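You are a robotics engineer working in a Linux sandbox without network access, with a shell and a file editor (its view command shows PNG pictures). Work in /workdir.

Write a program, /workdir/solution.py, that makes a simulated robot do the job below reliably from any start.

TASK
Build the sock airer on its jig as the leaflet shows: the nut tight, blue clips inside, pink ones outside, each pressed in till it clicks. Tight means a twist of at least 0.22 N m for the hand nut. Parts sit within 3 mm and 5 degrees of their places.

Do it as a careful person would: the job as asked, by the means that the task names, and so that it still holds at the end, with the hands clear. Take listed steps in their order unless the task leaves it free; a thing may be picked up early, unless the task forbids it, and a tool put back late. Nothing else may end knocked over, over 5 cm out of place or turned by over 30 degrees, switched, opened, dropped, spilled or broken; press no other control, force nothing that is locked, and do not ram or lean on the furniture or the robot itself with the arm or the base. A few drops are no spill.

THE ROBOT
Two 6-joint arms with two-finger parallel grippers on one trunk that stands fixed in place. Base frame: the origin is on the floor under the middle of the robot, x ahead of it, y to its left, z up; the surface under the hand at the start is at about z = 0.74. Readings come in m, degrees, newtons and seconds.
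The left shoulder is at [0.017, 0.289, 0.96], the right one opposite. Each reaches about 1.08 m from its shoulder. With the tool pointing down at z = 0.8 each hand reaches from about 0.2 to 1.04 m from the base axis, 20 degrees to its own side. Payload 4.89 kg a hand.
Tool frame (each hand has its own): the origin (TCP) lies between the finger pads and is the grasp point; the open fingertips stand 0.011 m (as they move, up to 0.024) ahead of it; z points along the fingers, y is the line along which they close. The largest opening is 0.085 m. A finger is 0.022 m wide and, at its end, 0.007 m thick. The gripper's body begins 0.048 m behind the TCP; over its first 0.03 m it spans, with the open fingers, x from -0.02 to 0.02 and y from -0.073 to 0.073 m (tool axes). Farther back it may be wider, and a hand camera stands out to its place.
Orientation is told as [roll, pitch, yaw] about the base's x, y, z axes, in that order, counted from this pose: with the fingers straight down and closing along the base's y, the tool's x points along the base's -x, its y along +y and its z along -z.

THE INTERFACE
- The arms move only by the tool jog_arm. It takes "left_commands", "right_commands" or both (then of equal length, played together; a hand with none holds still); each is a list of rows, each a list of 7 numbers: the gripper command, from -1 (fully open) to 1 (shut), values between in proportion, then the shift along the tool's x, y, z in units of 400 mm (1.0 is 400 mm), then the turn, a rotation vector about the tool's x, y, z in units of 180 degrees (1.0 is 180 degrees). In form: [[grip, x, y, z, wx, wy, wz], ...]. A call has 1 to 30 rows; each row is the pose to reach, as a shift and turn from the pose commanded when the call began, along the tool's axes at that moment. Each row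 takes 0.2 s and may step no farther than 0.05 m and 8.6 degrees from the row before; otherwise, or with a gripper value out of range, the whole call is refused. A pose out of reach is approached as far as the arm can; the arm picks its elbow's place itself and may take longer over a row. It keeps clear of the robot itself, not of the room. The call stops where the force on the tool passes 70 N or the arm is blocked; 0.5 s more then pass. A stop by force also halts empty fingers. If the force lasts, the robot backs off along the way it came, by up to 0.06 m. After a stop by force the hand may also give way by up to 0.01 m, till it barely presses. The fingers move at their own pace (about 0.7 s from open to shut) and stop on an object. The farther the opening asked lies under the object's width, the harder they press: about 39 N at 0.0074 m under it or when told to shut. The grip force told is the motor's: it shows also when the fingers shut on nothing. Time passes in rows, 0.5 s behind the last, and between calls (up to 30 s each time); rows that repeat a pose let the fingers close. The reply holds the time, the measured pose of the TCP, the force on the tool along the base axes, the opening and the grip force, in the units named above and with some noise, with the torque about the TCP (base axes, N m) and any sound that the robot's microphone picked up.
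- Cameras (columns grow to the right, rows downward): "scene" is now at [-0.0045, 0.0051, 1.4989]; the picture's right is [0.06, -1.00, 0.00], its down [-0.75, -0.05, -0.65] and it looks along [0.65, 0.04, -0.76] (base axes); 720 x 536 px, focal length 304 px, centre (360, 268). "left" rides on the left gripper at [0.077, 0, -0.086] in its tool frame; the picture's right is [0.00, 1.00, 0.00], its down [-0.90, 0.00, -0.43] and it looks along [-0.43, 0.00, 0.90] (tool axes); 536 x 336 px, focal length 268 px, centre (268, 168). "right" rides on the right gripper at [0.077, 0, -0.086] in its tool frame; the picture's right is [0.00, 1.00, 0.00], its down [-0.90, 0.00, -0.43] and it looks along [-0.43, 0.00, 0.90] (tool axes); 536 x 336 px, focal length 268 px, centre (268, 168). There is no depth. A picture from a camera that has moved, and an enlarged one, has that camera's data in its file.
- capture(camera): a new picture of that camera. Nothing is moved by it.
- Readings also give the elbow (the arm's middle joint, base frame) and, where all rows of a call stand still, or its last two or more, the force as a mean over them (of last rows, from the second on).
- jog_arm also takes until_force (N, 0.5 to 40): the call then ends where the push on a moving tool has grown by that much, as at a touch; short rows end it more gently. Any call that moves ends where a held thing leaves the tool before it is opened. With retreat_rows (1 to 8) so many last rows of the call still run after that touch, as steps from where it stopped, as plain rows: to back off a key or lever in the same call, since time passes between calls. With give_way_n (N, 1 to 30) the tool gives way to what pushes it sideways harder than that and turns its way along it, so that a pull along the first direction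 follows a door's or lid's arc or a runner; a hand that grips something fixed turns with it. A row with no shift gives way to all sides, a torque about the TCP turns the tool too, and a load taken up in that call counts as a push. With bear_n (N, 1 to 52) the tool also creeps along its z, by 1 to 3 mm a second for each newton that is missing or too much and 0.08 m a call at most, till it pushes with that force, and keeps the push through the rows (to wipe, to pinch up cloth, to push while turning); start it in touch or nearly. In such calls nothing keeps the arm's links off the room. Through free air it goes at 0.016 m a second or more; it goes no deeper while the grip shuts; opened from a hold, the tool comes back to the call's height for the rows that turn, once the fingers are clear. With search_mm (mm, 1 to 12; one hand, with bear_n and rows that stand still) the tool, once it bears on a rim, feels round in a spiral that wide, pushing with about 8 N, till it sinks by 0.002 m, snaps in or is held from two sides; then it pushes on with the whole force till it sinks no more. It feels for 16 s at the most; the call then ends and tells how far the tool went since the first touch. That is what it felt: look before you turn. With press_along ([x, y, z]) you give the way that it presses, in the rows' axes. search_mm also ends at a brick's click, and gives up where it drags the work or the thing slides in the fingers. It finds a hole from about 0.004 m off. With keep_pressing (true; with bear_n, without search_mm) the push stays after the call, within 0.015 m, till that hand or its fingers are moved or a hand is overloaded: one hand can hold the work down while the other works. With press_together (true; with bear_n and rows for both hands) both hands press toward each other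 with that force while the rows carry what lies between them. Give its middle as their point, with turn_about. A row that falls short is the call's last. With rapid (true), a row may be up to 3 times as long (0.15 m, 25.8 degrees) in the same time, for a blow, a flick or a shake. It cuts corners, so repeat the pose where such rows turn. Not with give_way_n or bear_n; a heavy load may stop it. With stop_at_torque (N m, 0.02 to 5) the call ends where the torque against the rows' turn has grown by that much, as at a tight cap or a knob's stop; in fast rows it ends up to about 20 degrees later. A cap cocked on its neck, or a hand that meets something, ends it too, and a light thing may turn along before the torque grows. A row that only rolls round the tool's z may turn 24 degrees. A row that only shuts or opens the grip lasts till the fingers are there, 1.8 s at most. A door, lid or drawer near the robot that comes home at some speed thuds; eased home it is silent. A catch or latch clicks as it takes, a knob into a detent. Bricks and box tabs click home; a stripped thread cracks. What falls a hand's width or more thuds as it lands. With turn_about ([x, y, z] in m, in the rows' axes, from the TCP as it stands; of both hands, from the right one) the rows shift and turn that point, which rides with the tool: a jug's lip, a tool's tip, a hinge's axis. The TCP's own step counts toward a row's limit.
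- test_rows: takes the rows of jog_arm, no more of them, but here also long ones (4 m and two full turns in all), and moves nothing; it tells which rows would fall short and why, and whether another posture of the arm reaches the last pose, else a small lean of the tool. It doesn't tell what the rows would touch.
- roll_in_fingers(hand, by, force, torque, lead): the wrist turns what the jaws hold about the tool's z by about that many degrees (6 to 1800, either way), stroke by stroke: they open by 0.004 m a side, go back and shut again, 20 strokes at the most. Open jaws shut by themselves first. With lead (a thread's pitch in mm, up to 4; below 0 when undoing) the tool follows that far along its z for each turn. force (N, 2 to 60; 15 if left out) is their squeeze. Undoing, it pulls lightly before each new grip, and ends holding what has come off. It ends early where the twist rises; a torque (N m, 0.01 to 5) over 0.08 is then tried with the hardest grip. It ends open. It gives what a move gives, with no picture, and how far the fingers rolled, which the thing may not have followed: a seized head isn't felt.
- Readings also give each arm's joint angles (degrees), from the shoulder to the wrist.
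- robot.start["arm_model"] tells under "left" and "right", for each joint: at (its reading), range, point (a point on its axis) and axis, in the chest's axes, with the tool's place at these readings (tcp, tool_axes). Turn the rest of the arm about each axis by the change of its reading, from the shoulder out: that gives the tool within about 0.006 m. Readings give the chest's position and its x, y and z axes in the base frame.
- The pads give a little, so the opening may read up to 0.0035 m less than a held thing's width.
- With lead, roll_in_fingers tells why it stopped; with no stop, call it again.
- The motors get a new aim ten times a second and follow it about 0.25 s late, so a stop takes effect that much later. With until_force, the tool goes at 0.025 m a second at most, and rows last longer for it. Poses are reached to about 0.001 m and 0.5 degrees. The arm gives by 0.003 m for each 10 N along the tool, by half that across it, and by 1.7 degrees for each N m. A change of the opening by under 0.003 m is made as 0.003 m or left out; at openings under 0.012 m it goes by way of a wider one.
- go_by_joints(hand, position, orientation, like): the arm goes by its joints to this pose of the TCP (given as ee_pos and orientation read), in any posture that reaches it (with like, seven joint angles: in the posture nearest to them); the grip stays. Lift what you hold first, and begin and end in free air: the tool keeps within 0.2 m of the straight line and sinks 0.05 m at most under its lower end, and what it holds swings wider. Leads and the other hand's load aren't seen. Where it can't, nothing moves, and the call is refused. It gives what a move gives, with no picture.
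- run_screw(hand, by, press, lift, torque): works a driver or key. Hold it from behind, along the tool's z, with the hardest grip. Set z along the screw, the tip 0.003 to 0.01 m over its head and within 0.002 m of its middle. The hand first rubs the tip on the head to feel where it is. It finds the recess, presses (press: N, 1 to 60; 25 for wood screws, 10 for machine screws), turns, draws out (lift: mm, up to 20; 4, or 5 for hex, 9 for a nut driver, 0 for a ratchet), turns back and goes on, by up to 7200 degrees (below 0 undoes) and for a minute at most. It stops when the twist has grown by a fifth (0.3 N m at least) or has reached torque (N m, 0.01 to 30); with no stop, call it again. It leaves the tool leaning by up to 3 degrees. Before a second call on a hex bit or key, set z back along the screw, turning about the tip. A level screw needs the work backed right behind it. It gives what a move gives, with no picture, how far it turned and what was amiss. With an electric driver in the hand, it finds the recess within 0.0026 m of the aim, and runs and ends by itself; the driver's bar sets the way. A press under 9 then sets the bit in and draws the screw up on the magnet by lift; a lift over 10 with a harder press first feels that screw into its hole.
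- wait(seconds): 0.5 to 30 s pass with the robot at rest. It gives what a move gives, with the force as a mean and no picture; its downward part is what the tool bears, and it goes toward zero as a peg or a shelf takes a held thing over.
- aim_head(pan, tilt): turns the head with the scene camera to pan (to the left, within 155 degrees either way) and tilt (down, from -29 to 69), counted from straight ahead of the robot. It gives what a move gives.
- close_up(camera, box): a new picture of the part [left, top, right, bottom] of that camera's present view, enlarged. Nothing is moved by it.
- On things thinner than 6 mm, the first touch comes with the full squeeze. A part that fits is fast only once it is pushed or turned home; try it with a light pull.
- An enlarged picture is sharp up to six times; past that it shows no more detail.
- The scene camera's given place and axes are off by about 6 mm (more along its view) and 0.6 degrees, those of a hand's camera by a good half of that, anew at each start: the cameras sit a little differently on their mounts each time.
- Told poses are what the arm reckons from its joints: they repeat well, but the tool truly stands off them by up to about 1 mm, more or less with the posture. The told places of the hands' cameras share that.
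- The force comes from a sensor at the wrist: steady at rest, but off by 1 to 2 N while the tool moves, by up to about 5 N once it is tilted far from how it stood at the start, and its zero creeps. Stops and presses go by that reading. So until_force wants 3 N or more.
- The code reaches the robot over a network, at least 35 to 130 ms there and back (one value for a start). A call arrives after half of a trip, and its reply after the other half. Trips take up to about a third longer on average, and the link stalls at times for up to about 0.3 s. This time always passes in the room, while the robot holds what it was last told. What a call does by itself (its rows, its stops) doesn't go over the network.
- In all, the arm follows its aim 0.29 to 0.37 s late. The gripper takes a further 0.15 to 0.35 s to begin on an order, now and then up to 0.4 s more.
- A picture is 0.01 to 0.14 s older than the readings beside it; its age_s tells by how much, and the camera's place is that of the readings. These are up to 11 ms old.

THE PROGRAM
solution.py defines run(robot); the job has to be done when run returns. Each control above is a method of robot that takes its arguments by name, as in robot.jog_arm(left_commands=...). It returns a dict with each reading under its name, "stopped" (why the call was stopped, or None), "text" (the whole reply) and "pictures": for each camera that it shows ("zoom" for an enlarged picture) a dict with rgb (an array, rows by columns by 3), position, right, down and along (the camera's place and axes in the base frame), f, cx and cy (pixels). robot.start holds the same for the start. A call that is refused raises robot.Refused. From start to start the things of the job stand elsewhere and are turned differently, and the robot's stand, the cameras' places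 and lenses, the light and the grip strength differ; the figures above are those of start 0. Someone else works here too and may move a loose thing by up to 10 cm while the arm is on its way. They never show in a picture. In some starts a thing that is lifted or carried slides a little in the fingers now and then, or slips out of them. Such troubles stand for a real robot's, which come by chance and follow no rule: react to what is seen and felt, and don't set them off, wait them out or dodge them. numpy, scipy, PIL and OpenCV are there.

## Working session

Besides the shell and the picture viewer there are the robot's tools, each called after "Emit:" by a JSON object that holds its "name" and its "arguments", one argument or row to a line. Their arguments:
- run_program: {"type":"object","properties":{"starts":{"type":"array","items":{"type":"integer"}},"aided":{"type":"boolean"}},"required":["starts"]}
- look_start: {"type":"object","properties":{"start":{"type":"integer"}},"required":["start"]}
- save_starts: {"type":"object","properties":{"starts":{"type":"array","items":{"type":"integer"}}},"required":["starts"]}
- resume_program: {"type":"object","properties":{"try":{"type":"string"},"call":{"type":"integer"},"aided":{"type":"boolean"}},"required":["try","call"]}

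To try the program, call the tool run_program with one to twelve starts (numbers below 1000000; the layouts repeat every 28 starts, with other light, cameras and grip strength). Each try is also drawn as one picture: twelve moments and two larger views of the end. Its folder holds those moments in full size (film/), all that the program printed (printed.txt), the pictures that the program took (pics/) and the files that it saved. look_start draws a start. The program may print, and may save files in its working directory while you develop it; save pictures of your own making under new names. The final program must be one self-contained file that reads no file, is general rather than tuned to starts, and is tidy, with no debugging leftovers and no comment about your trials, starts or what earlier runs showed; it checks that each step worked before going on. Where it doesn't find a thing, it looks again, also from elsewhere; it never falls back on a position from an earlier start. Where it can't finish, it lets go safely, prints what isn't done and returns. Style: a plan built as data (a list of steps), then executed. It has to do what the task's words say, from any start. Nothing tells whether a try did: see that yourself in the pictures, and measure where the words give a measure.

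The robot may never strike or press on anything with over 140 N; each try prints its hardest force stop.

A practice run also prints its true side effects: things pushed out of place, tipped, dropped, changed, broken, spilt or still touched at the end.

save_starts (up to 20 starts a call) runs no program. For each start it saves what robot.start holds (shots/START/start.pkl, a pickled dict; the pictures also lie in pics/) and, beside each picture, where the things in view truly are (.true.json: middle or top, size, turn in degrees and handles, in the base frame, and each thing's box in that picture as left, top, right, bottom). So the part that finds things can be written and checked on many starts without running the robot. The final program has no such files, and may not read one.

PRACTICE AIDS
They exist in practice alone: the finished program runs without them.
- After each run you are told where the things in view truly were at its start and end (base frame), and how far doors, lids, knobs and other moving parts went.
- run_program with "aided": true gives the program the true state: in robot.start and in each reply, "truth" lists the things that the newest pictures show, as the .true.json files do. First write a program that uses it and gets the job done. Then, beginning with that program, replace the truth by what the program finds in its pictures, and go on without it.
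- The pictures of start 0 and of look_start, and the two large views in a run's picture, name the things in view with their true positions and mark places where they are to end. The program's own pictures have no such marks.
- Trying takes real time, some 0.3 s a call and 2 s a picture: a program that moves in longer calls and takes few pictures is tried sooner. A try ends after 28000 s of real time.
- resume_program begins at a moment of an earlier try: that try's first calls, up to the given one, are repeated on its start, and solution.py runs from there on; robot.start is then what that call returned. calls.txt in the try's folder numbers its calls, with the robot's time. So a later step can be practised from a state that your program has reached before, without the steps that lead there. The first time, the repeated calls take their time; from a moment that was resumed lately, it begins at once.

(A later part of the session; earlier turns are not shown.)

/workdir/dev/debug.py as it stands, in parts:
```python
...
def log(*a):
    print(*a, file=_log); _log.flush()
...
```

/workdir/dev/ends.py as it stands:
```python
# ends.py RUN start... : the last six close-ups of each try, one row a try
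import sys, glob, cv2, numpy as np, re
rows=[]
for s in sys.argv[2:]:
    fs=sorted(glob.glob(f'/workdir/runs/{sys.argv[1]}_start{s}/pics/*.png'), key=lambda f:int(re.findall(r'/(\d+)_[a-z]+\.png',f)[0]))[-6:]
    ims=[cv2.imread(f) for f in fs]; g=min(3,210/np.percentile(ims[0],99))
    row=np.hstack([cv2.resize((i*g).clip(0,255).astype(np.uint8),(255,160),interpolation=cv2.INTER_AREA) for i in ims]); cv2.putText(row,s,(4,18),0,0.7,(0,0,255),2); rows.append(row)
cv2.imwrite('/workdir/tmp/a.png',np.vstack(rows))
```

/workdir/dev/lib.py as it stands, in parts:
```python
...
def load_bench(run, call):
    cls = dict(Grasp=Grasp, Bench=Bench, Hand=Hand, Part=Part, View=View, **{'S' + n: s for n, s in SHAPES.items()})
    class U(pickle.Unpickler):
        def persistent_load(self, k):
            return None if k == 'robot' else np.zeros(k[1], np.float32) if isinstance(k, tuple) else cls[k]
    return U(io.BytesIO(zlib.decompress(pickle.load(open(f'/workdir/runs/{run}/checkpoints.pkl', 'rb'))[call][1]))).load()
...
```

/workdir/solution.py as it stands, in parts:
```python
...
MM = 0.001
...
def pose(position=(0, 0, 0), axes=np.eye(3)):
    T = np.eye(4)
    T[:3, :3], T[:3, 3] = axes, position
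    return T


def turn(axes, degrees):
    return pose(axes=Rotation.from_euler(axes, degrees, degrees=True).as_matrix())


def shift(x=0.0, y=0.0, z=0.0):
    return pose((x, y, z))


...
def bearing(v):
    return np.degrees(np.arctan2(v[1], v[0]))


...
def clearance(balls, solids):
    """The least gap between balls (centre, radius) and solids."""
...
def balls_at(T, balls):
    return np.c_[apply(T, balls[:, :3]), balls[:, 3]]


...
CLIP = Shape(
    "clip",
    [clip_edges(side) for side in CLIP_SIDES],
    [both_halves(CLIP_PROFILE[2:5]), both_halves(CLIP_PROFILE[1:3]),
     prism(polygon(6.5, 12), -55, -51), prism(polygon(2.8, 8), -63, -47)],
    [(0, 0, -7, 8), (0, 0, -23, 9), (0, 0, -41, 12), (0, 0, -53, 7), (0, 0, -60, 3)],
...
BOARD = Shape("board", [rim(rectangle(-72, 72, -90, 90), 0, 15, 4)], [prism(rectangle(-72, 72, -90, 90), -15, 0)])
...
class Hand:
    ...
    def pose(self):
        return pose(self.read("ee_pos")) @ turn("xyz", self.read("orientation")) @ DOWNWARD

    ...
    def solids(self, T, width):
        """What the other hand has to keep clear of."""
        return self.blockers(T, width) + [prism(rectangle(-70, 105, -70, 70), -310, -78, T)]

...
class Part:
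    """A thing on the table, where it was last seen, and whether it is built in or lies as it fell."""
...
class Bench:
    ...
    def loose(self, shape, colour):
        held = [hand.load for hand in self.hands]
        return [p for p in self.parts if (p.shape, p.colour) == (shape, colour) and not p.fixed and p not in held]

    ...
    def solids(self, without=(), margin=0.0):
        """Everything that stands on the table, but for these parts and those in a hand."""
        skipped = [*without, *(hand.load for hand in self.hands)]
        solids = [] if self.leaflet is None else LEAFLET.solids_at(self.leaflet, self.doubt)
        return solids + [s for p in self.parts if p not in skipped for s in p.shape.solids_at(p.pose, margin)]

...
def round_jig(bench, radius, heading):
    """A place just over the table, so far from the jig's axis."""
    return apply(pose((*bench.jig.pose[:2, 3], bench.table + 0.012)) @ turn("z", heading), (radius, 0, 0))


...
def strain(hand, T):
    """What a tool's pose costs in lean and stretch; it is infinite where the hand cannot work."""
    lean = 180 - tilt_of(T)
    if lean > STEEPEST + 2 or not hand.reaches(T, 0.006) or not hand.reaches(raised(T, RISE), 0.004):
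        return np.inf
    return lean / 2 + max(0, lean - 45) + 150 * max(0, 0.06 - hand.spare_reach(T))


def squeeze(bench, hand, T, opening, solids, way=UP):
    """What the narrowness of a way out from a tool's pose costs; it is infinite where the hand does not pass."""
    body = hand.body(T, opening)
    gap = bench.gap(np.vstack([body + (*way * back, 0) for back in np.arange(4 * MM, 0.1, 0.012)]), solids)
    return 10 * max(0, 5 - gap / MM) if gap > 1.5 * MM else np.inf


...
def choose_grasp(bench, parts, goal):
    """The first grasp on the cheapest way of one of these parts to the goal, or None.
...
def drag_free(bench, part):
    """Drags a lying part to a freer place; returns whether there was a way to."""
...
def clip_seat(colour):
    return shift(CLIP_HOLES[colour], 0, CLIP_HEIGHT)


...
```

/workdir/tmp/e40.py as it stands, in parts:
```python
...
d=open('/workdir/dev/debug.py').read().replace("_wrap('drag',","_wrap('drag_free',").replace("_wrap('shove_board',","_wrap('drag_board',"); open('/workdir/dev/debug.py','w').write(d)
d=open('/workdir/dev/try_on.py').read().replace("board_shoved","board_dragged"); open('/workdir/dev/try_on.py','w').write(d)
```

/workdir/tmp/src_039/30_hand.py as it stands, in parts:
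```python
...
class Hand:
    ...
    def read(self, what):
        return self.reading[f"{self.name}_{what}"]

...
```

```bash
cd /workdir && cat > tmp/t42.py <<'EOF'
import glob,re,numpy as np
for f in sorted(glob.glob('/workdir/runs/*/log.txt')):
    n=int(f.split('/')[-2][:3])
    if n<22: continue
    L=open(f).read().split('\n'); jig=None; step=''
    for i,l in enumerate(L):
        if l.startswith('MOUNT jig'): jig=np.array([float(x) for x in re.findall(r'-?[\d.]+',l)[:2]])/1000
        if l.startswith('CHECKPOINT'): step=l[11:]
        if l.startswith('TROUBLE') and ('left the tool' in l or 'no longer' in l):
            out=[]
            j=i+1
            while j<len(L) and 'TRUTH' in L[j]:
                v=[float(x) for x in re.findall(r'-?\d[\d.]*',L[j])]
                out.append('%s r%s z%.0f t%.0f'%(L[j].split()[2], '%.0f'%(1000*np.linalg.norm(v[:2]-jig)) if jig is not None else '?',v[2]*1000,v[4])); j+=1
            print(f.split('/')[-2],step,re.findall(r'row \d+',l),out)
EOF
python tmp/t42.py
```

```text
022_start8 233 fit blue clip 3 ['row 7'] []
024_start15 77 fit arm 2 ['row 1'] []
024_start7 501 fit pink clip 5 ['row 10'] ['clip r201 z762 t93']
024_start9 172 start the nut ['row 10'] []
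026_start12 77 fit arm 2 ['row 7'] []
026_start2 308 fit pink clip 2 ['row 14'] []
026_start7 140 fit arm 6 ['row 8'] ['arm r314 z748 t90']
026_start7 366 fit blue clip 6 ['row 6'] ['arm r80 z825 t179', 'clip r370 z780 t28', 'clip r77 z855 t1', 'clip r78 z855 t1']
026_start9 172 start the nut ['row 8'] []
027_start12 62 fit arm 1 ['row 7'] []
027_start15 62 fit arm 1 ['row 7'] []
027_start2 56 fit arm 1 ['row 6'] []
027_start2 154 fit arm 6 ['row 12'] []
027_start5 682 fit blue clip 5 ['row 4'] ['clip r255 z764 t96', 'clip r145 z746 t91']
027_start7 143 fit arm 6 ['row 18'] ['arm r233 z748 t90']
027_start7 197 fit arm 6 ['row 25'] []
027_start7 331 fit blue clip 1 ['row 8'] ['clip r173 z747 t89']
027_start7 341 fit blue clip 1 ['row 8'] ['clip r175 z746 t91', 'clip r135 z746 t91']
029_start12 120 fit arm 5 ['row 11'] ['arm r317 z748 t90']
029_start12 529 fit pink clip 2 ['row 5'] []
029_start15 144 fit arm 6 ['row 11'] ['arm r165 z748 t90']
029_start15 167 fit arm 6 ['row 5'] []
029_start15 219 fit arm 6 ['row 4'] ['arm r297 z763 t0']
029_start15 332 start the nut ['row 6'] []
029_start15 454 fit blue clip 2 ['row 10'] ['clip r194 z748 t92']
029_start2 534 fit pink clip 6 ['row 6'] []
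029_start2 570 fit pink clip 6 ['row 13'] []
033_start33 339 fit pink clip 1 ['row 5'] []
033_start35 248 fit blue clip 2 ['row 11'] ['clip r138 z746 t91']
033_start35 258 fit blue clip 2 ['row 21'] ['clip r206 z759 t113']
033_start43 444 fit pink clip 6 ['row 12'] ['clip r161 z752 t103']
037_start57 146 fit arm 6 ['row 5'] []
039_start104 513 fit pink clip 4 ['row 5'] ['clip r157 z746 t91']
039_start104 523 fit pink clip 4 ['row 8'] ['clip r157 z746 t91']
039_start105 64 fit arm 1 ['row 7'] []
039_start105 115 fit arm 3 ['row 18'] ['arm r235 z748 t170']
039_start105 124 fit arm 3 ['row 5'] []
039_start105 460 fit pink clip 1 ['row 8'] ['clip r158 z751 t95']
039_start105 654 fit pink clip 4 ['row 7'] ['clip r263 z761 t91']
039_start88 213 fit blue clip 1 ['row 10'] ['clip r177 z761 t90']
039_start88 788 fit blue clip 5 ['row 16'] ['clip r128 z752 t101', 'clip r90 z746 t91']
039_start97 111 fit arm 4 ['row 13'] ['arm r213 z748 t168']
039_start97 119 fit arm 4 ['row 8'] []
039_start97 199 fit arm 6 ['row 5'] []
039_start99 152 fit arm 6 ['row 20'] []
039_start99 425 fit pink clip 2 ['row 9'] []
039_start99 462 fit pink clip 3 ['row 12'] ['clip r159 z750 t80']
```

```bash
cd /workdir && nproc && free -g | head -2 && cat src/*.py > solution.py && python -m py_compile solution.py && awk 'length>120' solution.py | wc -l && rm -rf tmp/src_041 && cp -r src tmp/src_041 && cat > tmp/cover.py <<'EOF'
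# coverage of lying clips near the jig
import os; os.environ['OMP_NUM_THREADS']='1'; os.environ['OPENBLAS_NUM_THREADS']='1'
exec(open('/workdir/dev/lib.py').read())
import time,sys
def drag(bench,touches,step,solids):
    steps = [pose(step * k) for k in np.linspace(0, 1, 12)]
    for c, hand, T, way in sorted(touches, key=lambda touch: touch[0])[:40]:
        if all(strain(hand, step @ T) + squeeze(bench, hand, step @ T, 0, solids, way) < np.inf for step in steps):
            return True
    return False
rng=np.random.default_rng(int(sys.argv[1]))
cases=(('039_start97',383),('039_start89',791),('039_start104',345),('039_start105',406),('039_start108',427),('039_start85',497),('039_start99',368),('039_start88',358))
for it in range(int(sys.argv[2])):
    run,call=cases[it%len(cases)]
    b=load_bench(run,call)
    for p in b.loose(CLIP,'blue')+b.loose(CLIP,'pink'):
        if p.fallen: b.parts.remove(p)
    toward=bearing((b.loose(BOARD,'wood')[0].pose-b.jig.pose)[:3,3])
    while True:
        r,h,yaw=rng.uniform(0.10,0.2),toward+rng.normal(0,60),rng.uniform(0,360)
        c=round_jig(b,r,h); c[2]=b.table+0.0063
        T=pose(c)@turn('z',yaw)@turn('x',90)@shift(z=0.031)
        if clearance(balls_at(T,CLIP.balls),b.solids())>-2*MM: break
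    p=Part(CLIP,'pink',T); p.fallen=True; b.parts.append(p); t=time.time()
    g=choose_grasp(b,[p],b.built['arm',3].pose@clip_seat('pink'))
    res='grasp%.0f'%g.cost if g else 'drag' if drag_free(b,p) else 'NONE'
    print(run,call,'%.4f %.2f %.2f'%(r,(h+180)%360-180,yaw),res,'%.0fs'%(time.time()-t),flush=True)
EOF
nohup nice python tmp/cover.py 1 160 > tmp/cover1.txt 2>&1 &
```

```text
2
               total        used        free      shared  buff/cache   available
Mem:               3           0           3           0           0           3
0
```

Emit:
{"name": "run_program", "arguments": {
  "starts": [117,125,132,112,114,119,121,123,128,134,137,139]
}}

```text
start 117: the program ran to its end; ended at 1186 s after 530 calls; force stops 0; side effects: none; picture: runs/041_start117/film.png
truly, at the start (base frame, m): airer arm middle [0.829, 0.167, 0.747], turned -4.0 degrees; airer arm middle [0.847, 0.313, 0.747], turned -80.0 degrees; airer arm middle [0.779, 0.274, 0.747], turned -87.0 degrees; airer arm middle [0.587, 0.338, 0.747], turned 18.0 degrees; airer arm middle [0.651, 0.202, 0.747], turned -144.0 degrees; airer arm middle [0.688, 0.443, 0.747], turned -67.0 degrees; sock clip middle [0.694, -0.308, 0.778], turned -37.0 degrees; sock clip middle [0.653, -0.277, 0.778], turned -37.0 degrees; sock clip middle [0.638, -0.209, 0.778], turned -37.0 degrees; sock clip middle [0.722, -0.271, 0.778], turned -37.0 degrees; sock clip middle [0.693, -0.135, 0.778], turned -37.0 degrees; sock clip middle [0.666, -0.172, 0.778], turned -37.0 degrees; sock clip middle [0.735, -0.166, 0.778], turned -37.0 degrees; sock clip middle [0.68, -0.24, 0.778], turned -37.0 degrees; sock clip middle [0.749, -0.234, 0.778], turned -37.0 degrees; sock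 clip middle [0.708, -0.203, 0.778], turned -37.0 degrees
truly, at the end (base frame, m): airer arm middle [0.844, -0.041, 0.825], turned -30.0 degrees; airer arm middle [0.705, 0.041, 0.825], turned 150.0 degrees; airer arm middle [0.845, 0.04, 0.825], turned 30.0 degrees; airer arm middle [0.705, -0.041, 0.825], turned -149.0 degrees; airer arm middle [0.776, 0.081, 0.825], turned 90.0 degrees; airer arm middle [0.775, -0.081, 0.825], turned -90.0 degrees; sock clip middle [0.775, -0.078, 0.854], turned -89.0 degrees; sock clip middle [0.707, -0.039, 0.854], turned 31.0 degrees; sock clip middle [0.776, 0.078, 0.854], turned -90.0 degrees; sock clip middle [0.707, 0.04, 0.854], turned -30.0 degrees; sock clip middle [0.842, -0.04, 0.854], turned -30.0 degrees; sock clip middle [0.843, 0.038, 0.854], turned 30.0 degrees; sock clip middle [0.776, 0.132, 0.854], turned -90.0 degrees; sock clip middle [0.889, -0.067, 0.854], turned -30.0 degrees; sock clip middle [0.775, -0.132, 0.854], turned -90.0 degrees; sock clip middle [0.66, 0.066, 0.854], turned -29.0 degrees
The airer is built.

start 125: the program ran to its end; ended at 1383 s after 624 calls; force stops 0; side effects: none; picture: runs/041_start125/film.png
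truly, at the start (base frame, m): airer arm middle [0.523, 0.227, 0.747], turned 114.0 degrees; airer arm middle [0.665, 0.302, 0.747], turned 6.0 degrees; airer arm middle [0.697, 0.405, 0.747], turned 147.0 degrees; airer arm middle [0.804, 0.347, 0.747], turned -71.0 degrees; airer arm middle [0.752, 0.489, 0.747], turned 3.0 degrees; airer arm middle [0.488, 0.521, 0.747], turned 9.0 degrees; sock clip middle [0.652, -0.271, 0.778], turned -33.0 degrees; sock clip middle [0.608, -0.243, 0.778], turned -33.0 degrees; sock clip middle [0.59, -0.176, 0.778], turned -33.0 degrees; sock clip middle [0.677, -0.232, 0.778], turned -33.0 degrees; sock clip middle [0.639, -0.099, 0.779], turned -33.0 degrees; sock clip middle [0.614, -0.137, 0.778], turned -33.0 degrees; sock clip middle [0.683, -0.126, 0.778], turned -33.0 degrees; sock clip middle [0.633, -0.204, 0.778], turned -33.0 degrees; sock clip middle [0.702, -0.193, 0.778], turned -33.0 degrees; sock clip middle [0.658, -0.165, 0.778], turned -33.0 degrees
truly, at the end (base frame, m): airer arm middle [0.744, 0.009, 0.825], turned -30.0 degrees; airer arm middle [0.605, 0.091, 0.825], turned 150.0 degrees; airer arm middle [0.675, 0.131, 0.825], turned 91.0 degrees; airer arm middle [0.745, 0.091, 0.825], turned 30.0 degrees; airer arm middle [0.605, 0.01, 0.825], turned -149.0 degrees; airer arm middle [0.675, -0.031, 0.825], turned -90.0 degrees; sock clip middle [0.608, 0.011, 0.854], turned 31.0 degrees; sock clip middle [0.608, 0.09, 0.854], turned -30.0 degrees; sock clip middle [0.743, 0.089, 0.854], turned 30.0 degrees; sock clip middle [0.675, 0.128, 0.854], turned -89.0 degrees; sock clip middle [0.675, -0.028, 0.854], turned -89.0 degrees; sock clip middle [0.742, 0.01, 0.854], turned -30.0 degrees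; sock clip middle [0.788, -0.017, 0.854], turned -30.0 degrees; sock clip middle [0.561, 0.117, 0.854], turned -30.0 degrees; sock clip middle [0.675, -0.082, 0.854], turned -89.0 degrees; sock clip middle [0.674, 0.182, 0.854], turned -89.0 degrees
fit arm 1: stopped in row 6 (left hand): the held thing left the tool; the commanded pose is now the measured one
fit arm 4: stopped in row 5 (left hand): the held thing left the tool; the commanded pose is now the measured one
fit arm 5: stopped in row 15 (left hand): the held thing left the tool; the commanded pose is now the measured one
fit blue clip 1: stopped in row 7 (left hand): the held thing left the tool; the commanded pose is now the measured one
The airer is built.

start 132: the program ran to its end; ended at 1060 s after 459 calls; force stops 0; side effects: none; picture: runs/041_start132/film.png
truly, at the start (base frame, m): airer arm middle [0.472, 0.208, 0.747], turned -81.0 degrees; airer arm middle [0.618, 0.28, 0.747], turned -33.0 degrees; airer arm middle [0.772, 0.344, 0.747], turned 1.0 degrees; airer arm middle [0.766, 0.445, 0.747], turned 84.0 degrees; airer arm middle [0.708, 0.608, 0.747], turned -4.0 degrees; airer arm middle [0.574, 0.497, 0.747], turned -14.0 degrees; sock clip middle [0.833, -0.189, 0.778], turned -16.0 degrees; sock clip middle [0.783, -0.174, 0.778], turned -16.0 degrees; sock clip middle [0.746, -0.116, 0.778], turned -16.0 degrees; sock clip middle [0.846, -0.144, 0.778], turned -16.0 degrees; sock clip middle [0.771, -0.027, 0.778], turned -16.0 degrees; sock clip middle [0.758, -0.072, 0.778], turned -16.0 degrees; sock clip middle [0.821, -0.042, 0.778], turned -16.0 degrees; sock clip middle [0.796, -0.13, 0.778], turned -16.0 degrees; sock clip middle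 [0.858, -0.1, 0.778], turned -16.0 degrees; sock clip middle [0.808, -0.086, 0.778], turned -16.0 degrees
truly, at the end (base frame, m): airer arm middle [0.605, 0.141, 0.825], turned 150.0 degrees; airer arm middle [0.745, 0.141, 0.825], turned 31.0 degrees; airer arm middle [0.675, 0.181, 0.825], turned 90.0 degrees; airer arm middle [0.604, 0.06, 0.825], turned -150.0 degrees; airer arm middle [0.745, 0.06, 0.825], turned -29.0 degrees; airer arm middle [0.675, 0.019, 0.825], turned -89.0 degrees; sock clip middle [0.675, 0.022, 0.854], turned 91.0 degrees; sock clip middle [0.607, 0.14, 0.854], turned -30.0 degrees; sock clip middle [0.675, 0.178, 0.854], turned 90.0 degrees; sock clip middle [0.607, 0.061, 0.854], turned 31.0 degrees; sock clip middle [0.742, 0.061, 0.854], turned -30.0 degrees; sock clip middle [0.742, 0.139, 0.854], turned 31.0 degrees; sock clip middle [0.789, 0.167, 0.854], turned 31.0 degrees; sock clip middle [0.56, 0.034, 0.854], turned 31.0 degrees; sock clip middle [0.789, 0.035, 0.854], turned -29.0 degrees; sock clip middle [0.674, 0.232, 0.854], turned 91.0 degrees
The airer is built.

start 112: the program ran to its end; ended at 1136 s after 490 calls; force stops 0; side effects: none; picture: runs/041_start112/film.png
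truly, at the start (base frame, m): airer arm middle [0.532, 0.097, 0.747], turned 12.0 degrees; airer arm middle [0.534, 0.321, 0.747], turned 52.0 degrees; airer arm middle [0.792, 0.173, 0.747], turned 30.0 degrees; airer arm middle [0.595, 0.425, 0.747], turned 19.0 degrees; airer arm middle [0.734, 0.381, 0.747], turned -66.0 degrees; airer arm middle [0.865, 0.343, 0.747], turned -91.0 degrees; sock clip middle [0.754, -0.408, 0.778], turned -11.0 degrees; sock clip middle [0.703, -0.398, 0.778], turned -11.0 degrees; sock clip middle [0.66, -0.343, 0.778], turned -11.0 degrees; sock clip middle [0.762, -0.363, 0.778], turned -11.0 degrees; sock clip middle [0.678, -0.253, 0.778], turned -11.0 degrees; sock clip middle [0.669, -0.298, 0.778], turned -11.0 degrees; sock clip middle [0.729, -0.263, 0.778], turned -11.0 degrees; sock clip middle [0.711, -0.353, 0.778], turned -11.0 degrees; sock clip middle [0.771, -0.318, 0.778], turned -11.0 degrees; sock clip middle [0.72, -0.308, 0.778], turned -11.0 degrees
truly, at the end (base frame, m): airer arm middle [0.726, 0.031, 0.825], turned 90.0 degrees; airer arm middle [0.655, -0.009, 0.825], turned 150.0 degrees; airer arm middle [0.795, -0.01, 0.825], turned 30.0 degrees; airer arm middle [0.795, -0.091, 0.825], turned -30.0 degrees; airer arm middle [0.655, -0.091, 0.825], turned -150.0 degrees; airer arm middle [0.724, -0.131, 0.825], turned -91.0 degrees; sock clip middle [0.792, -0.09, 0.854], turned -30.0 degrees; sock clip middle [0.724, -0.128, 0.854], turned 89.0 degrees; sock clip middle [0.658, -0.011, 0.854], turned -30.0 degrees; sock clip middle [0.657, -0.089, 0.854], turned 30.0 degrees; sock clip middle [0.792, -0.011, 0.854], turned 30.0 degrees; sock clip middle [0.726, 0.028, 0.854], turned 91.0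 degrees; sock clip middle [0.726, 0.082, 0.854], turned 90.0 degrees; sock clip middle [0.61, -0.116, 0.854], turned 30.0 degrees; sock clip middle [0.723, -0.182, 0.854], turned -91.0 degrees; sock clip middle [0.611, 0.016, 0.854], turned -30.0 degrees
The airer is built.

start 114: the program ran to its end; ended at 1739 s after 850 calls; force stops 0; side effects: none; picture: runs/041_start114/film.png
truly, at the start (base frame, m): airer arm middle [0.782, 0.242, 0.747], turned -33.0 degrees; airer arm middle [0.818, 0.489, 0.747], turned 16.0 degrees; airer arm middle [0.644, 0.389, 0.747], turned -83.0 degrees; airer arm middle [0.785, 0.346, 0.747], turned -25.0 degrees; airer arm middle [0.762, 0.438, 0.747], turned 2.0 degrees; airer arm middle [0.578, 0.133, 0.747], turned -119.0 degrees; sock clip middle [0.956, -0.239, 0.778], turned 17.0 degrees; sock clip middle [0.906, -0.254, 0.778], turned 17.0 degrees; sock clip middle [0.843, -0.225, 0.778], turned 17.0 degrees; sock clip middle [0.943, -0.195, 0.778], turned 17.0 degrees; sock clip middle [0.817, -0.137, 0.778], turned 17.0 degrees; sock clip middle [0.83, -0.181, 0.778], turned 17.0 degrees; sock clip middle [0.866, -0.122, 0.778], turned 17.0 degrees; sock clip middle [0.893, -0.21, 0.778], turned 17.0 degrees; sock clip middle [0.93, -0.151, 0.778], turned 17.0 degrees; sock clip middle [0.88, -0.166, 0.778], turned 17.0 degrees
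truly, at the end (base frame, m): airer arm middle [0.845, 0.09, 0.825], turned 30.0 degrees; airer arm middle [0.845, 0.009, 0.825], turned -30.0 degrees; airer arm middle [0.704, 0.009, 0.825], turned -150.0 degrees; airer arm middle [0.705, 0.091, 0.825], turned 150.0 degrees; airer arm middle [0.775, -0.031, 0.825], turned -90.0 degrees; airer arm middle [0.775, 0.131, 0.825], turned 91.0 degrees; sock clip middle [0.842, 0.011, 0.854], turned -30.0 degrees; sock clip middle [0.775, -0.028, 0.854], turned 91.0 degrees; sock clip middle [0.842, 0.089, 0.854], turned 31.0 degrees; sock clip middle [0.707, 0.011, 0.854], turned 31.0 degrees; sock clip middle [0.775, 0.128, 0.854], turned 90.0 degrees; sock clip middle [0.707, 0.09, 0.854], turned -30.0 degrees; sock clip middle [0.889, 0.116, 0.854], turned 31.0 degrees; sock clip middle [0.889, -0.016, 0.854], turned -29.0 degrees; sock clip middle [0.775, -0.082, 0.854], turned 90.0 degrees; sock clip middle [0.66, -0.017, 0.854], turned 30.0 degrees
fit arm 3: stopped in row 6 (left hand): the held thing left the tool; the commanded pose is now the measured one
fit pink clip 5: the pink clip stops 13 mm over its seat
free the hands: stopped in row 14 (right hand): the held thing left the tool; the commanded pose is now the measured one
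fit pink clip 5: the pink clip does not stand in its hole
fit pink clip 5: the pink clip does not stand in its hole
The airer is built.

start 119: the program ran to its end; ended at 1159 s after 524 calls; force stops 0; side effects: none; picture: runs/041_start119/film.png
truly, at the start (base frame, m): airer arm middle [0.688, 0.349, 0.747], turned -12.0 degrees; airer arm middle [0.877, 0.137, 0.747], turned 40.0 degrees; airer arm middle [0.764, 0.231, 0.747], turned 8.0 degrees; airer arm middle [0.91, 0.28, 0.747], turned 28.0 degrees; airer arm middle [0.675, 0.086, 0.747], turned 57.0 degrees; airer arm middle [0.789, 0.419, 0.747], turned 78.0 degrees; sock clip middle [0.807, -0.415, 0.778], turned -13.0 degrees; sock clip middle [0.756, -0.404, 0.778], turned -13.0 degrees; sock clip middle [0.716, -0.347, 0.778], turned -13.0 degrees; sock clip middle [0.817, -0.37, 0.778], turned -13.0 degrees; sock clip middle [0.736, -0.258, 0.778], turned -13.0 degrees; sock clip middle [0.726, -0.302, 0.778], turned -13.0 degrees; sock clip middle [0.787, -0.269, 0.778], turned -13.0 degrees; sock clip middle [0.767, -0.359, 0.778], turned -13.0 degrees; sock clip middle [0.827, -0.325, 0.778], turned -13.0 degrees; sock clip middle [0.777, -0.314, 0.778], turned -13.0 degrees
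truly, at the end (base frame, m): airer arm middle [0.825, -0.131, 0.825], turned -90.0 degrees; airer arm middle [0.825, 0.031, 0.825], turned 91.0 degrees; airer arm middle [0.896, -0.09, 0.825], turned -29.0 degrees; airer arm middle [0.755, -0.09, 0.825], turned -149.0 degrees; airer arm middle [0.755, -0.01, 0.825], turned 151.0 degrees; airer arm middle [0.895, -0.009, 0.825], turned 30.0 degrees; sock clip middle [0.825, -0.128, 0.854], turned 91.0 degrees; sock clip middle [0.758, -0.089, 0.854], turned 31.0 degrees; sock clip middle [0.825, 0.028, 0.854], turned 91.0 degrees; sock clip middle [0.758, -0.011, 0.854], turned -29.0 degrees; sock clip middle [0.893, -0.088, 0.854], turned -29.0 degrees; sock clip middle [0.893, -0.011, 0.854], turned 30.0 degrees; sock clip middle [0.94, -0.114, 0.854], turned -29.0 degrees; sock clip middle [0.712, -0.116, 0.854], turned 31.0 degrees; sock clip middle [0.71, 0.015, 0.854], turned -29.0 degrees; sock clip middle [0.939, 0.016, 0.854], turned -150.0 degrees
The airer is built.

start 121: the program ran to its end; ended at 1261 s after 562 calls; force stops 0; side effects: none; picture: runs/041_start121/film.png
truly, at the start (base frame, m): airer arm middle [0.575, 0.164, 0.747], turned 171.0 degrees; airer arm middle [0.787, 0.206, 0.747], turned 147.0 degrees; airer arm middle [0.815, 0.277, 0.747], turned 2.0 degrees; airer arm middle [0.959, -0.037, 0.747], turned -32.0 degrees; airer arm middle [0.723, 0.373, 0.747], turned 153.0 degrees; airer arm middle [0.841, 0.394, 0.747], turned -114.0 degrees; sock clip middle [0.795, -0.349, 0.778], turned -15.0 degrees; sock clip middle [0.744, -0.336, 0.778], turned -15.0 degrees; sock clip middle [0.706, -0.278, 0.778], turned -15.0 degrees; sock clip middle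 [0.806, -0.305, 0.778], turned -15.0 degrees; sock clip middle [0.729, -0.189, 0.778], turned -15.0 degrees; sock clip middle [0.717, -0.234, 0.778], turned -15.0 degrees; sock clip middle [0.779, -0.203, 0.778], turned -15.0 degrees; sock clip middle [0.756, -0.292, 0.778], turned -15.0 degrees; sock clip middle [0.818, -0.26, 0.778], turned -15.0 degrees; sock clip middle [0.767, -0.247, 0.778], turned -15.0 degrees
truly, at the end (base frame, m): airer arm middle [0.775, 0.081, 0.825], turned 90.0 degrees; airer arm middle [0.845, 0.04, 0.825], turned 31.0 degrees; airer arm middle [0.844, -0.042, 0.825], turned -30.0 degrees; airer arm middle [0.774, -0.081, 0.825], turned -90.0 degrees; airer arm middle [0.705, 0.041, 0.825], turned 150.0 degrees; airer arm middle [0.704, -0.04, 0.825], turned -150.0 degrees; sock clip middle [0.774, -0.078, 0.854], turned 90.0 degrees; sock clip middle [0.707, -0.038, 0.854], turned 29.0 degrees; sock clip middle [0.775, 0.078, 0.854], turned 90.0 degrees; sock clip middle [0.708, 0.039, 0.854], turned -29.0 degrees; sock clip middle [0.842, -0.04, 0.854], turned -31.0 degrees; sock clip middle [0.842, 0.039, 0.854], turned 31.0 degrees; sock clip middle [0.889, 0.066, 0.854], turned 31.0 degrees; sock clip middle [0.66, -0.065, 0.854], turned 30.0 degrees; sock clip middle [0.775, 0.132, 0.854], turned 90.0 degrees; sock clip middle [0.661, 0.066, 0.854], turned -30.0 degrees
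fit arm 1: stopped in row 6 (right hand): the held thing left the tool; the commanded pose is now the measured one
fit arm 1: stopped in row 5 (left hand): the held thing left the tool; the commanded pose is now the measured one
The airer is built.

start 123: the program ran to its end; ended at 1465 s after 658 calls; force stops 0; side effects: none; picture: runs/041_start123/film.png
truly, at the start (base frame, m): airer arm middle [0.777, 0.11, 0.747], turned -14.0 degrees; airer arm middle [0.584, 0.169, 0.747], turned -159.0 degrees; airer arm middle [0.522, 0.03, 0.747], turned -176.0 degrees; airer arm middle [0.728, 0.189, 0.747], turned -151.0 degrees; airer arm middle [0.69, 0.356, 0.747], turned 85.0 degrees; airer arm middle [0.562, 0.339, 0.747], turned 84.0 degrees; sock clip middle [0.719, -0.455, 0.778], turned -34.0 degrees; sock clip middle [0.676, -0.426, 0.778], turned -34.0 degrees; sock clip middle [0.659, -0.358, 0.778], turned -34.0 degrees; sock clip middle [0.745, -0.417, 0.778], turned -34.0 degrees; sock clip middle [0.711, -0.282, 0.778], turned -34.0 degrees; sock clip middle [0.685, -0.32, 0.778], turned -34.0 degrees; sock clip middle [0.754, -0.312, 0.778], turned -34.0 degrees; sock clip middle [0.702, -0.388, 0.778], turned -34.0 degrees; sock clip middle [0.771, -0.379, 0.778], turned -34.0 degrees; sock clip middle [0.728, -0.35, 0.778], turned -34.0 degrees
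truly, at the end (base frame, m): airer arm middle [0.725, -0.131, 0.825], turned -90.0 degrees; airer arm middle [0.796, -0.01, 0.825], turned 30.0 degrees; airer arm middle [0.727, 0.031, 0.825], turned 89.0 degrees; airer arm middle [0.795, -0.091, 0.825], turned -30.0 degrees; airer arm middle [0.654, -0.09, 0.825], turned -151.0 degrees; airer arm middle [0.655, -0.009, 0.825], turned 150.0 degrees; sock clip middle [0.725, -0.128, 0.854], turned -90.0 degrees; sock clip middle [0.658, -0.011, 0.854], turned -30.0 degrees; sock clip middle [0.727, 0.028, 0.854], turned -91.0 degrees; sock clip middle [0.657, -0.088, 0.854], turned 29.0 degrees; sock clip middle [0.793, -0.09, 0.854], turned -30.0 degrees; sock clip middle [0.793, -0.012, 0.854], turned 30.0 degrees; sock clip middle [0.839, -0.117, 0.854], turned -30.0 degrees; sock clip middle [0.61, -0.114, 0.854], turned 29.0 degrees; sock clip middle [0.725, -0.182, 0.854], turned -90.0 degrees; sock clip middle [0.727, 0.082, 0.854], turned -91.0 degrees
fit arm 1: stopped in row 1 (left hand): the held thing left the tool; the commanded pose is now the measured one
fit pink clip 5: stopped in row 9 (right hand): the held thing left the tool; the commanded pose is now the measured one
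The airer is built.

start 128: the program ran to its end; ended at 1096 s after 501 calls; force stops 0; side effects: none; picture: runs/041_start128/film.png
truly, at the start (base frame, m): airer arm middle [0.573, 0.28, 0.747], turned 19.0 degrees; airer arm middle [0.562, 0.363, 0.747], turned -1.0 degrees; airer arm middle [0.657, 0.572, 0.747], turned -74.0 degrees; airer arm middle [0.648, 0.42, 0.747], turned 6.0 degrees; airer arm middle [0.642, 0.463, 0.747], turned 4.0 degrees; airer arm middle [0.436, 0.46, 0.747], turned -78.0 degrees; sock clip middle [0.618, -0.221, 0.778], turned 36.0 degrees; sock clip middle [0.576, -0.251, 0.778], turned 36.0 degrees; sock clip middle [0.507, -0.244, 0.778], turned 36.0 degrees; sock clip middle [0.591, -0.183, 0.778], turned 36.0 degrees; sock clip middle [0.453, -0.17, 0.778], turned 36.0 degrees; sock clip middle [0.48, -0.207, 0.778], turned 36.0 degrees; sock clip middle [0.495, -0.139, 0.778], turned 36.0 degrees; sock clip middle [0.549, -0.214, 0.778], turned 36.0 degrees; sock clip middle [0.564, -0.146, 0.778], turned 36.0 degrees; sock clip middle [0.522, -0.177, 0.778], turned 36.0 degrees
truly, at the end (base frame, m): airer arm middle [0.694, 0.059, 0.825], turned -30.0 degrees; airer arm middle [0.696, 0.14, 0.825], turned 30.0 degrees; airer arm middle [0.624, 0.019, 0.825], turned -90.0 degrees; airer arm middle [0.625, 0.181, 0.825], turned 90.0 degrees; airer arm middle [0.555, 0.141, 0.825], turned 150.0 degrees; airer arm middle [0.554, 0.059, 0.825], turned -150.0 degrees; sock clip middle [0.557, 0.061, 0.854], turned 30.0 degrees; sock clip middle [0.624, 0.022, 0.854], turned 90.0 degrees; sock clip middle [0.692, 0.06, 0.854], turned 149.0 degrees; sock clip middle [0.693, 0.139,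 0.854], turned 30.0 degrees; sock clip middle [0.625, 0.178, 0.854], turned 89.0 degrees; sock clip middle [0.558, 0.14, 0.854], turned 149.0 degrees; sock clip middle [0.511, 0.167, 0.854], turned 149.0 degrees; sock clip middle [0.625, -0.032, 0.854], turned 90.0 degrees; sock clip middle [0.625, 0.232, 0.854], turned 90.0 degrees; sock clip middle [0.51, 0.034, 0.854], turned 30.0 degrees
The airer is built.

start 134: the program ran to its end; ended at 1138 s after 497 calls; force stops 0; side effects: none; picture: runs/041_start134/film.png
truly, at the start (base frame, m): airer arm middle [0.67, 0.116, 0.747], turned 1.0 degrees; airer arm middle [0.401, 0.057, 0.747], turned -37.0 degrees; airer arm middle [0.696, 0.427, 0.747], turned 15.0 degrees; airer arm middle [0.681, 0.236, 0.747], turned 11.0 degrees; airer arm middle [0.547, 0.319, 0.747], turned -174.0 degrees; airer arm middle [0.418, 0.201, 0.747], turned -6.0 degrees; sock clip middle [0.821, -0.317, 0.778], turned 39.0 degrees; sock clip middle [0.781, -0.349, 0.778], turned 39.0 degrees; sock clip middle [0.712, -0.346, 0.778], turned 39.0 degrees; sock clip middle [0.793, -0.281, 0.778], turned 39.0 degrees; sock clip middle [0.654, -0.274, 0.778], turned 39.0 degrees; sock clip middle [0.683, -0.31, 0.778], turned 39.0 degrees; sock clip middle [0.694, -0.242, 0.778], turned 39.0 degrees; sock clip middle [0.752, -0.313, 0.778], turned 39.0 degrees; sock clip middle [0.764, -0.245, 0.778], turned 39.0 degrees; sock clip middle [0.723, -0.278, 0.778], turned 39.0 degrees
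truly, at the end (base frame, m): airer arm middle [0.625, -0.131, 0.825], turned -90.0 degrees; airer arm middle [0.695, -0.01, 0.825], turned 31.0 degrees; airer arm middle [0.555, -0.09, 0.825], turned -149.0 degrees; airer arm middle [0.695, -0.091, 0.825], turned -30.0 degrees; airer arm middle [0.555, -0.009, 0.825], turned 150.0 degrees; airer arm middle [0.626, 0.031, 0.825], turned 90.0 degrees; sock clip middle [0.625, -0.128, 0.854], turned 90.0 degrees; sock clip middle [0.558, -0.089, 0.854], turned 30.0 degrees; sock clip middle [0.558, -0.01, 0.854], turned 150.0 degrees; sock clip middle [0.693, -0.011, 0.854], turned 31.0 degrees; sock clip middle [0.692, -0.09, 0.854], turned -30.0 degrees; sock clip middle [0.626, 0.028, 0.854], turned 89.0 degrees; sock clip middle [0.739, 0.016, 0.854], turned 31.0 degrees; sock clip middle [0.511, -0.116, 0.854], turned 30.0 degrees; sock clip middle [0.627, 0.082, 0.854], turned 89.0 degrees; sock clip middle [0.511, 0.016, 0.854], turned 150.0 degrees
The airer is built.

start 137: the program ran to its end; ended at 1136 s after 534 calls; force stops 0; side effects: none; picture: runs/041_start137/film.png
truly, at the start (base frame, m): airer arm middle [0.553, 0.184, 0.747], turned -89.0 degrees; airer arm middle [0.719, 0.24, 0.747], turned -57.0 degrees; airer arm middle [0.483, 0.281, 0.747], turned -4.0 degrees; airer arm middle [0.632, 0.325, 0.747], turned -2.0 degrees; airer arm middle [0.599, 0.399, 0.747], turned 172.0 degrees; airer arm middle [0.674, 0.496, 0.747], turned -167.0 degrees; sock clip middle [0.632, -0.348, 0.778], turned -11.0 degrees; sock clip middle [0.581, -0.338, 0.778], turned -11.0 degrees; sock clip middle [0.539, -0.283, 0.778], turned -11.0 degrees; sock clip middle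 [0.641, -0.303, 0.778], turned -11.0 degrees; sock clip middle [0.557, -0.192, 0.778], turned -11.0 degrees; sock clip middle [0.548, -0.238, 0.778], turned -11.0 degrees; sock clip middle [0.608, -0.203, 0.778], turned -11.0 degrees; sock clip middle [0.59, -0.293, 0.778], turned -11.0 degrees; sock clip middle [0.65, -0.258, 0.778], turned -11.0 degrees; sock clip middle [0.599, -0.248, 0.778], turned -11.0 degrees
truly, at the end (base frame, m): airer arm middle [0.695, -0.04, 0.825], turned -29.0 degrees; airer arm middle [0.695, 0.039, 0.825], turned 29.0 degrees; airer arm middle [0.555, 0.041, 0.825], turned 150.0 degrees; airer arm middle [0.626, 0.081, 0.825], turned 90.0 degrees; airer arm middle [0.554, -0.041, 0.825], turned -149.0 degrees; airer arm middle [0.624, -0.081, 0.825], turned -90.0 degrees; sock clip middle [0.624, -0.078, 0.854], turned 90.0 degrees; sock clip middle [0.557, -0.039, 0.854], turned 31.0 degrees; sock clip middle [0.626, 0.078, 0.854], turned 90.0 degrees; sock clip middle [0.557, 0.039, 0.854], turned -30.0 degrees; sock clip middle [0.693, -0.039, 0.854], turned -29.0 degrees; sock clip middle [0.693, 0.038, 0.854], turned 29.0 degrees; sock clip middle [0.74, 0.064, 0.854], turned 29.0 degrees; sock clip middle [0.511, -0.067, 0.854], turned 31.0 degrees; sock clip middle [0.51, 0.066, 0.854], turned -29.0 degrees; sock clip middle [0.626, 0.132, 0.854], turned 89.0 degrees
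The airer is built.

start 139: the program ran to its end; ended at 1237 s after 547 calls; force stops 0; side effects: none; picture: runs/041_start139/film.png
truly, at the start (base frame, m): airer arm middle [0.493, 0.053, 0.747], turned -107.0 degrees; airer arm middle [0.652, 0.128, 0.747], turned -86.0 degrees; airer arm middle [0.727, 0.226, 0.747], turned 178.0 degrees; airer arm middle [0.499, 0.424, 0.747], turned 56.0 degrees; airer arm middle [0.55, 0.304, 0.747], turned 161.0 degrees; sock clip middle [0.756, -0.475, 0.778], turned -6.0 degrees; sock clip middle [0.704, -0.469, 0.778], turned -6.0 degrees; sock clip middle [0.658, -0.418, 0.778], turned -6.0 degrees; sock clip middle [0.761, -0.429, 0.778], turned -6.0 degrees; sock clip middle [0.667, -0.327, 0.778], turned -6.0 degrees; sock clip middle [0.663, -0.372, 0.778], turned -6.0 degrees; sock clip middle [0.719, -0.332, 0.778], turned -6.0 degrees; sock clip middle [0.709, -0.424, 0.778], turned -6.0 degrees; sock clip middle [0.766, -0.383, 0.778], turned -6.0 degrees; sock clip middle [0.714, -0.378, 0.778], turned -6.0 degrees; sock clip middle [0.653, -0.464, 0.778], turned -6.0 degrees
truly, at the end (base frame, m): airer arm middle [0.746, -0.14, 0.825], turned -30.0 degrees; airer arm middle [0.606, -0.141, 0.825], turned -149.0 degrees; airer arm middle [0.746, -0.059, 0.825], turned 30.0 degrees; airer arm middle [0.605, -0.06, 0.825], turned 150.0 degrees; airer arm middle [0.675, -0.181, 0.825], turned -90.0 degrees; airer arm middle [0.675, -0.019, 0.825], turned 90.0 degrees; sock clip middle [0.743, -0.139, 0.854], turned -29.0 degrees; sock clip middle [0.675, -0.178, 0.854], turned 90.0 degrees; sock clip middle [0.608, -0.062, 0.854], turned -29.0 degrees; sock clip middle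 [0.608, -0.139, 0.854], turned 31.0 degrees; sock clip middle [0.743, -0.061, 0.854], turned 30.0 degrees; sock clip middle [0.675, -0.022, 0.854], turned 90.0 degrees; sock clip middle [0.675, 0.032, 0.854], turned 90.0 degrees; sock clip middle [0.562, -0.167, 0.854], turned 31.0 degrees; sock clip middle [0.675, -0.232, 0.854], turned 90.0 degrees; sock clip middle [0.561, -0.035, 0.854], turned -29.0 degrees
The airer is built.
```

```bash
cd /workdir && cp solution.py tmp/solution_041.py && python dev/ends.py 041 117 125 132 112 114 119 && cp tmp/a.png tmp/e1.png && python dev/ends.py 041 121 123 128 134 137 139 && cp tmp/a.png tmp/e2.png; wc -l tmp/cover1.txt; awk '{r=int($3*50)*20; k=substr($6,1,4); n[r" "k]++} END{for(i in n) print i,n[i]}' tmp/cover1.txt | sort -n
```

```text
58 tmp/cover1.txt
100 NONE 8
100 drag 2
100 gras 2
120 NONE 4
120 drag 3
120 gras 2
140 NONE 2
140 drag 3
140 gras 3
160 drag 5
160 gras 9
180 drag 2
180 gras 13
```

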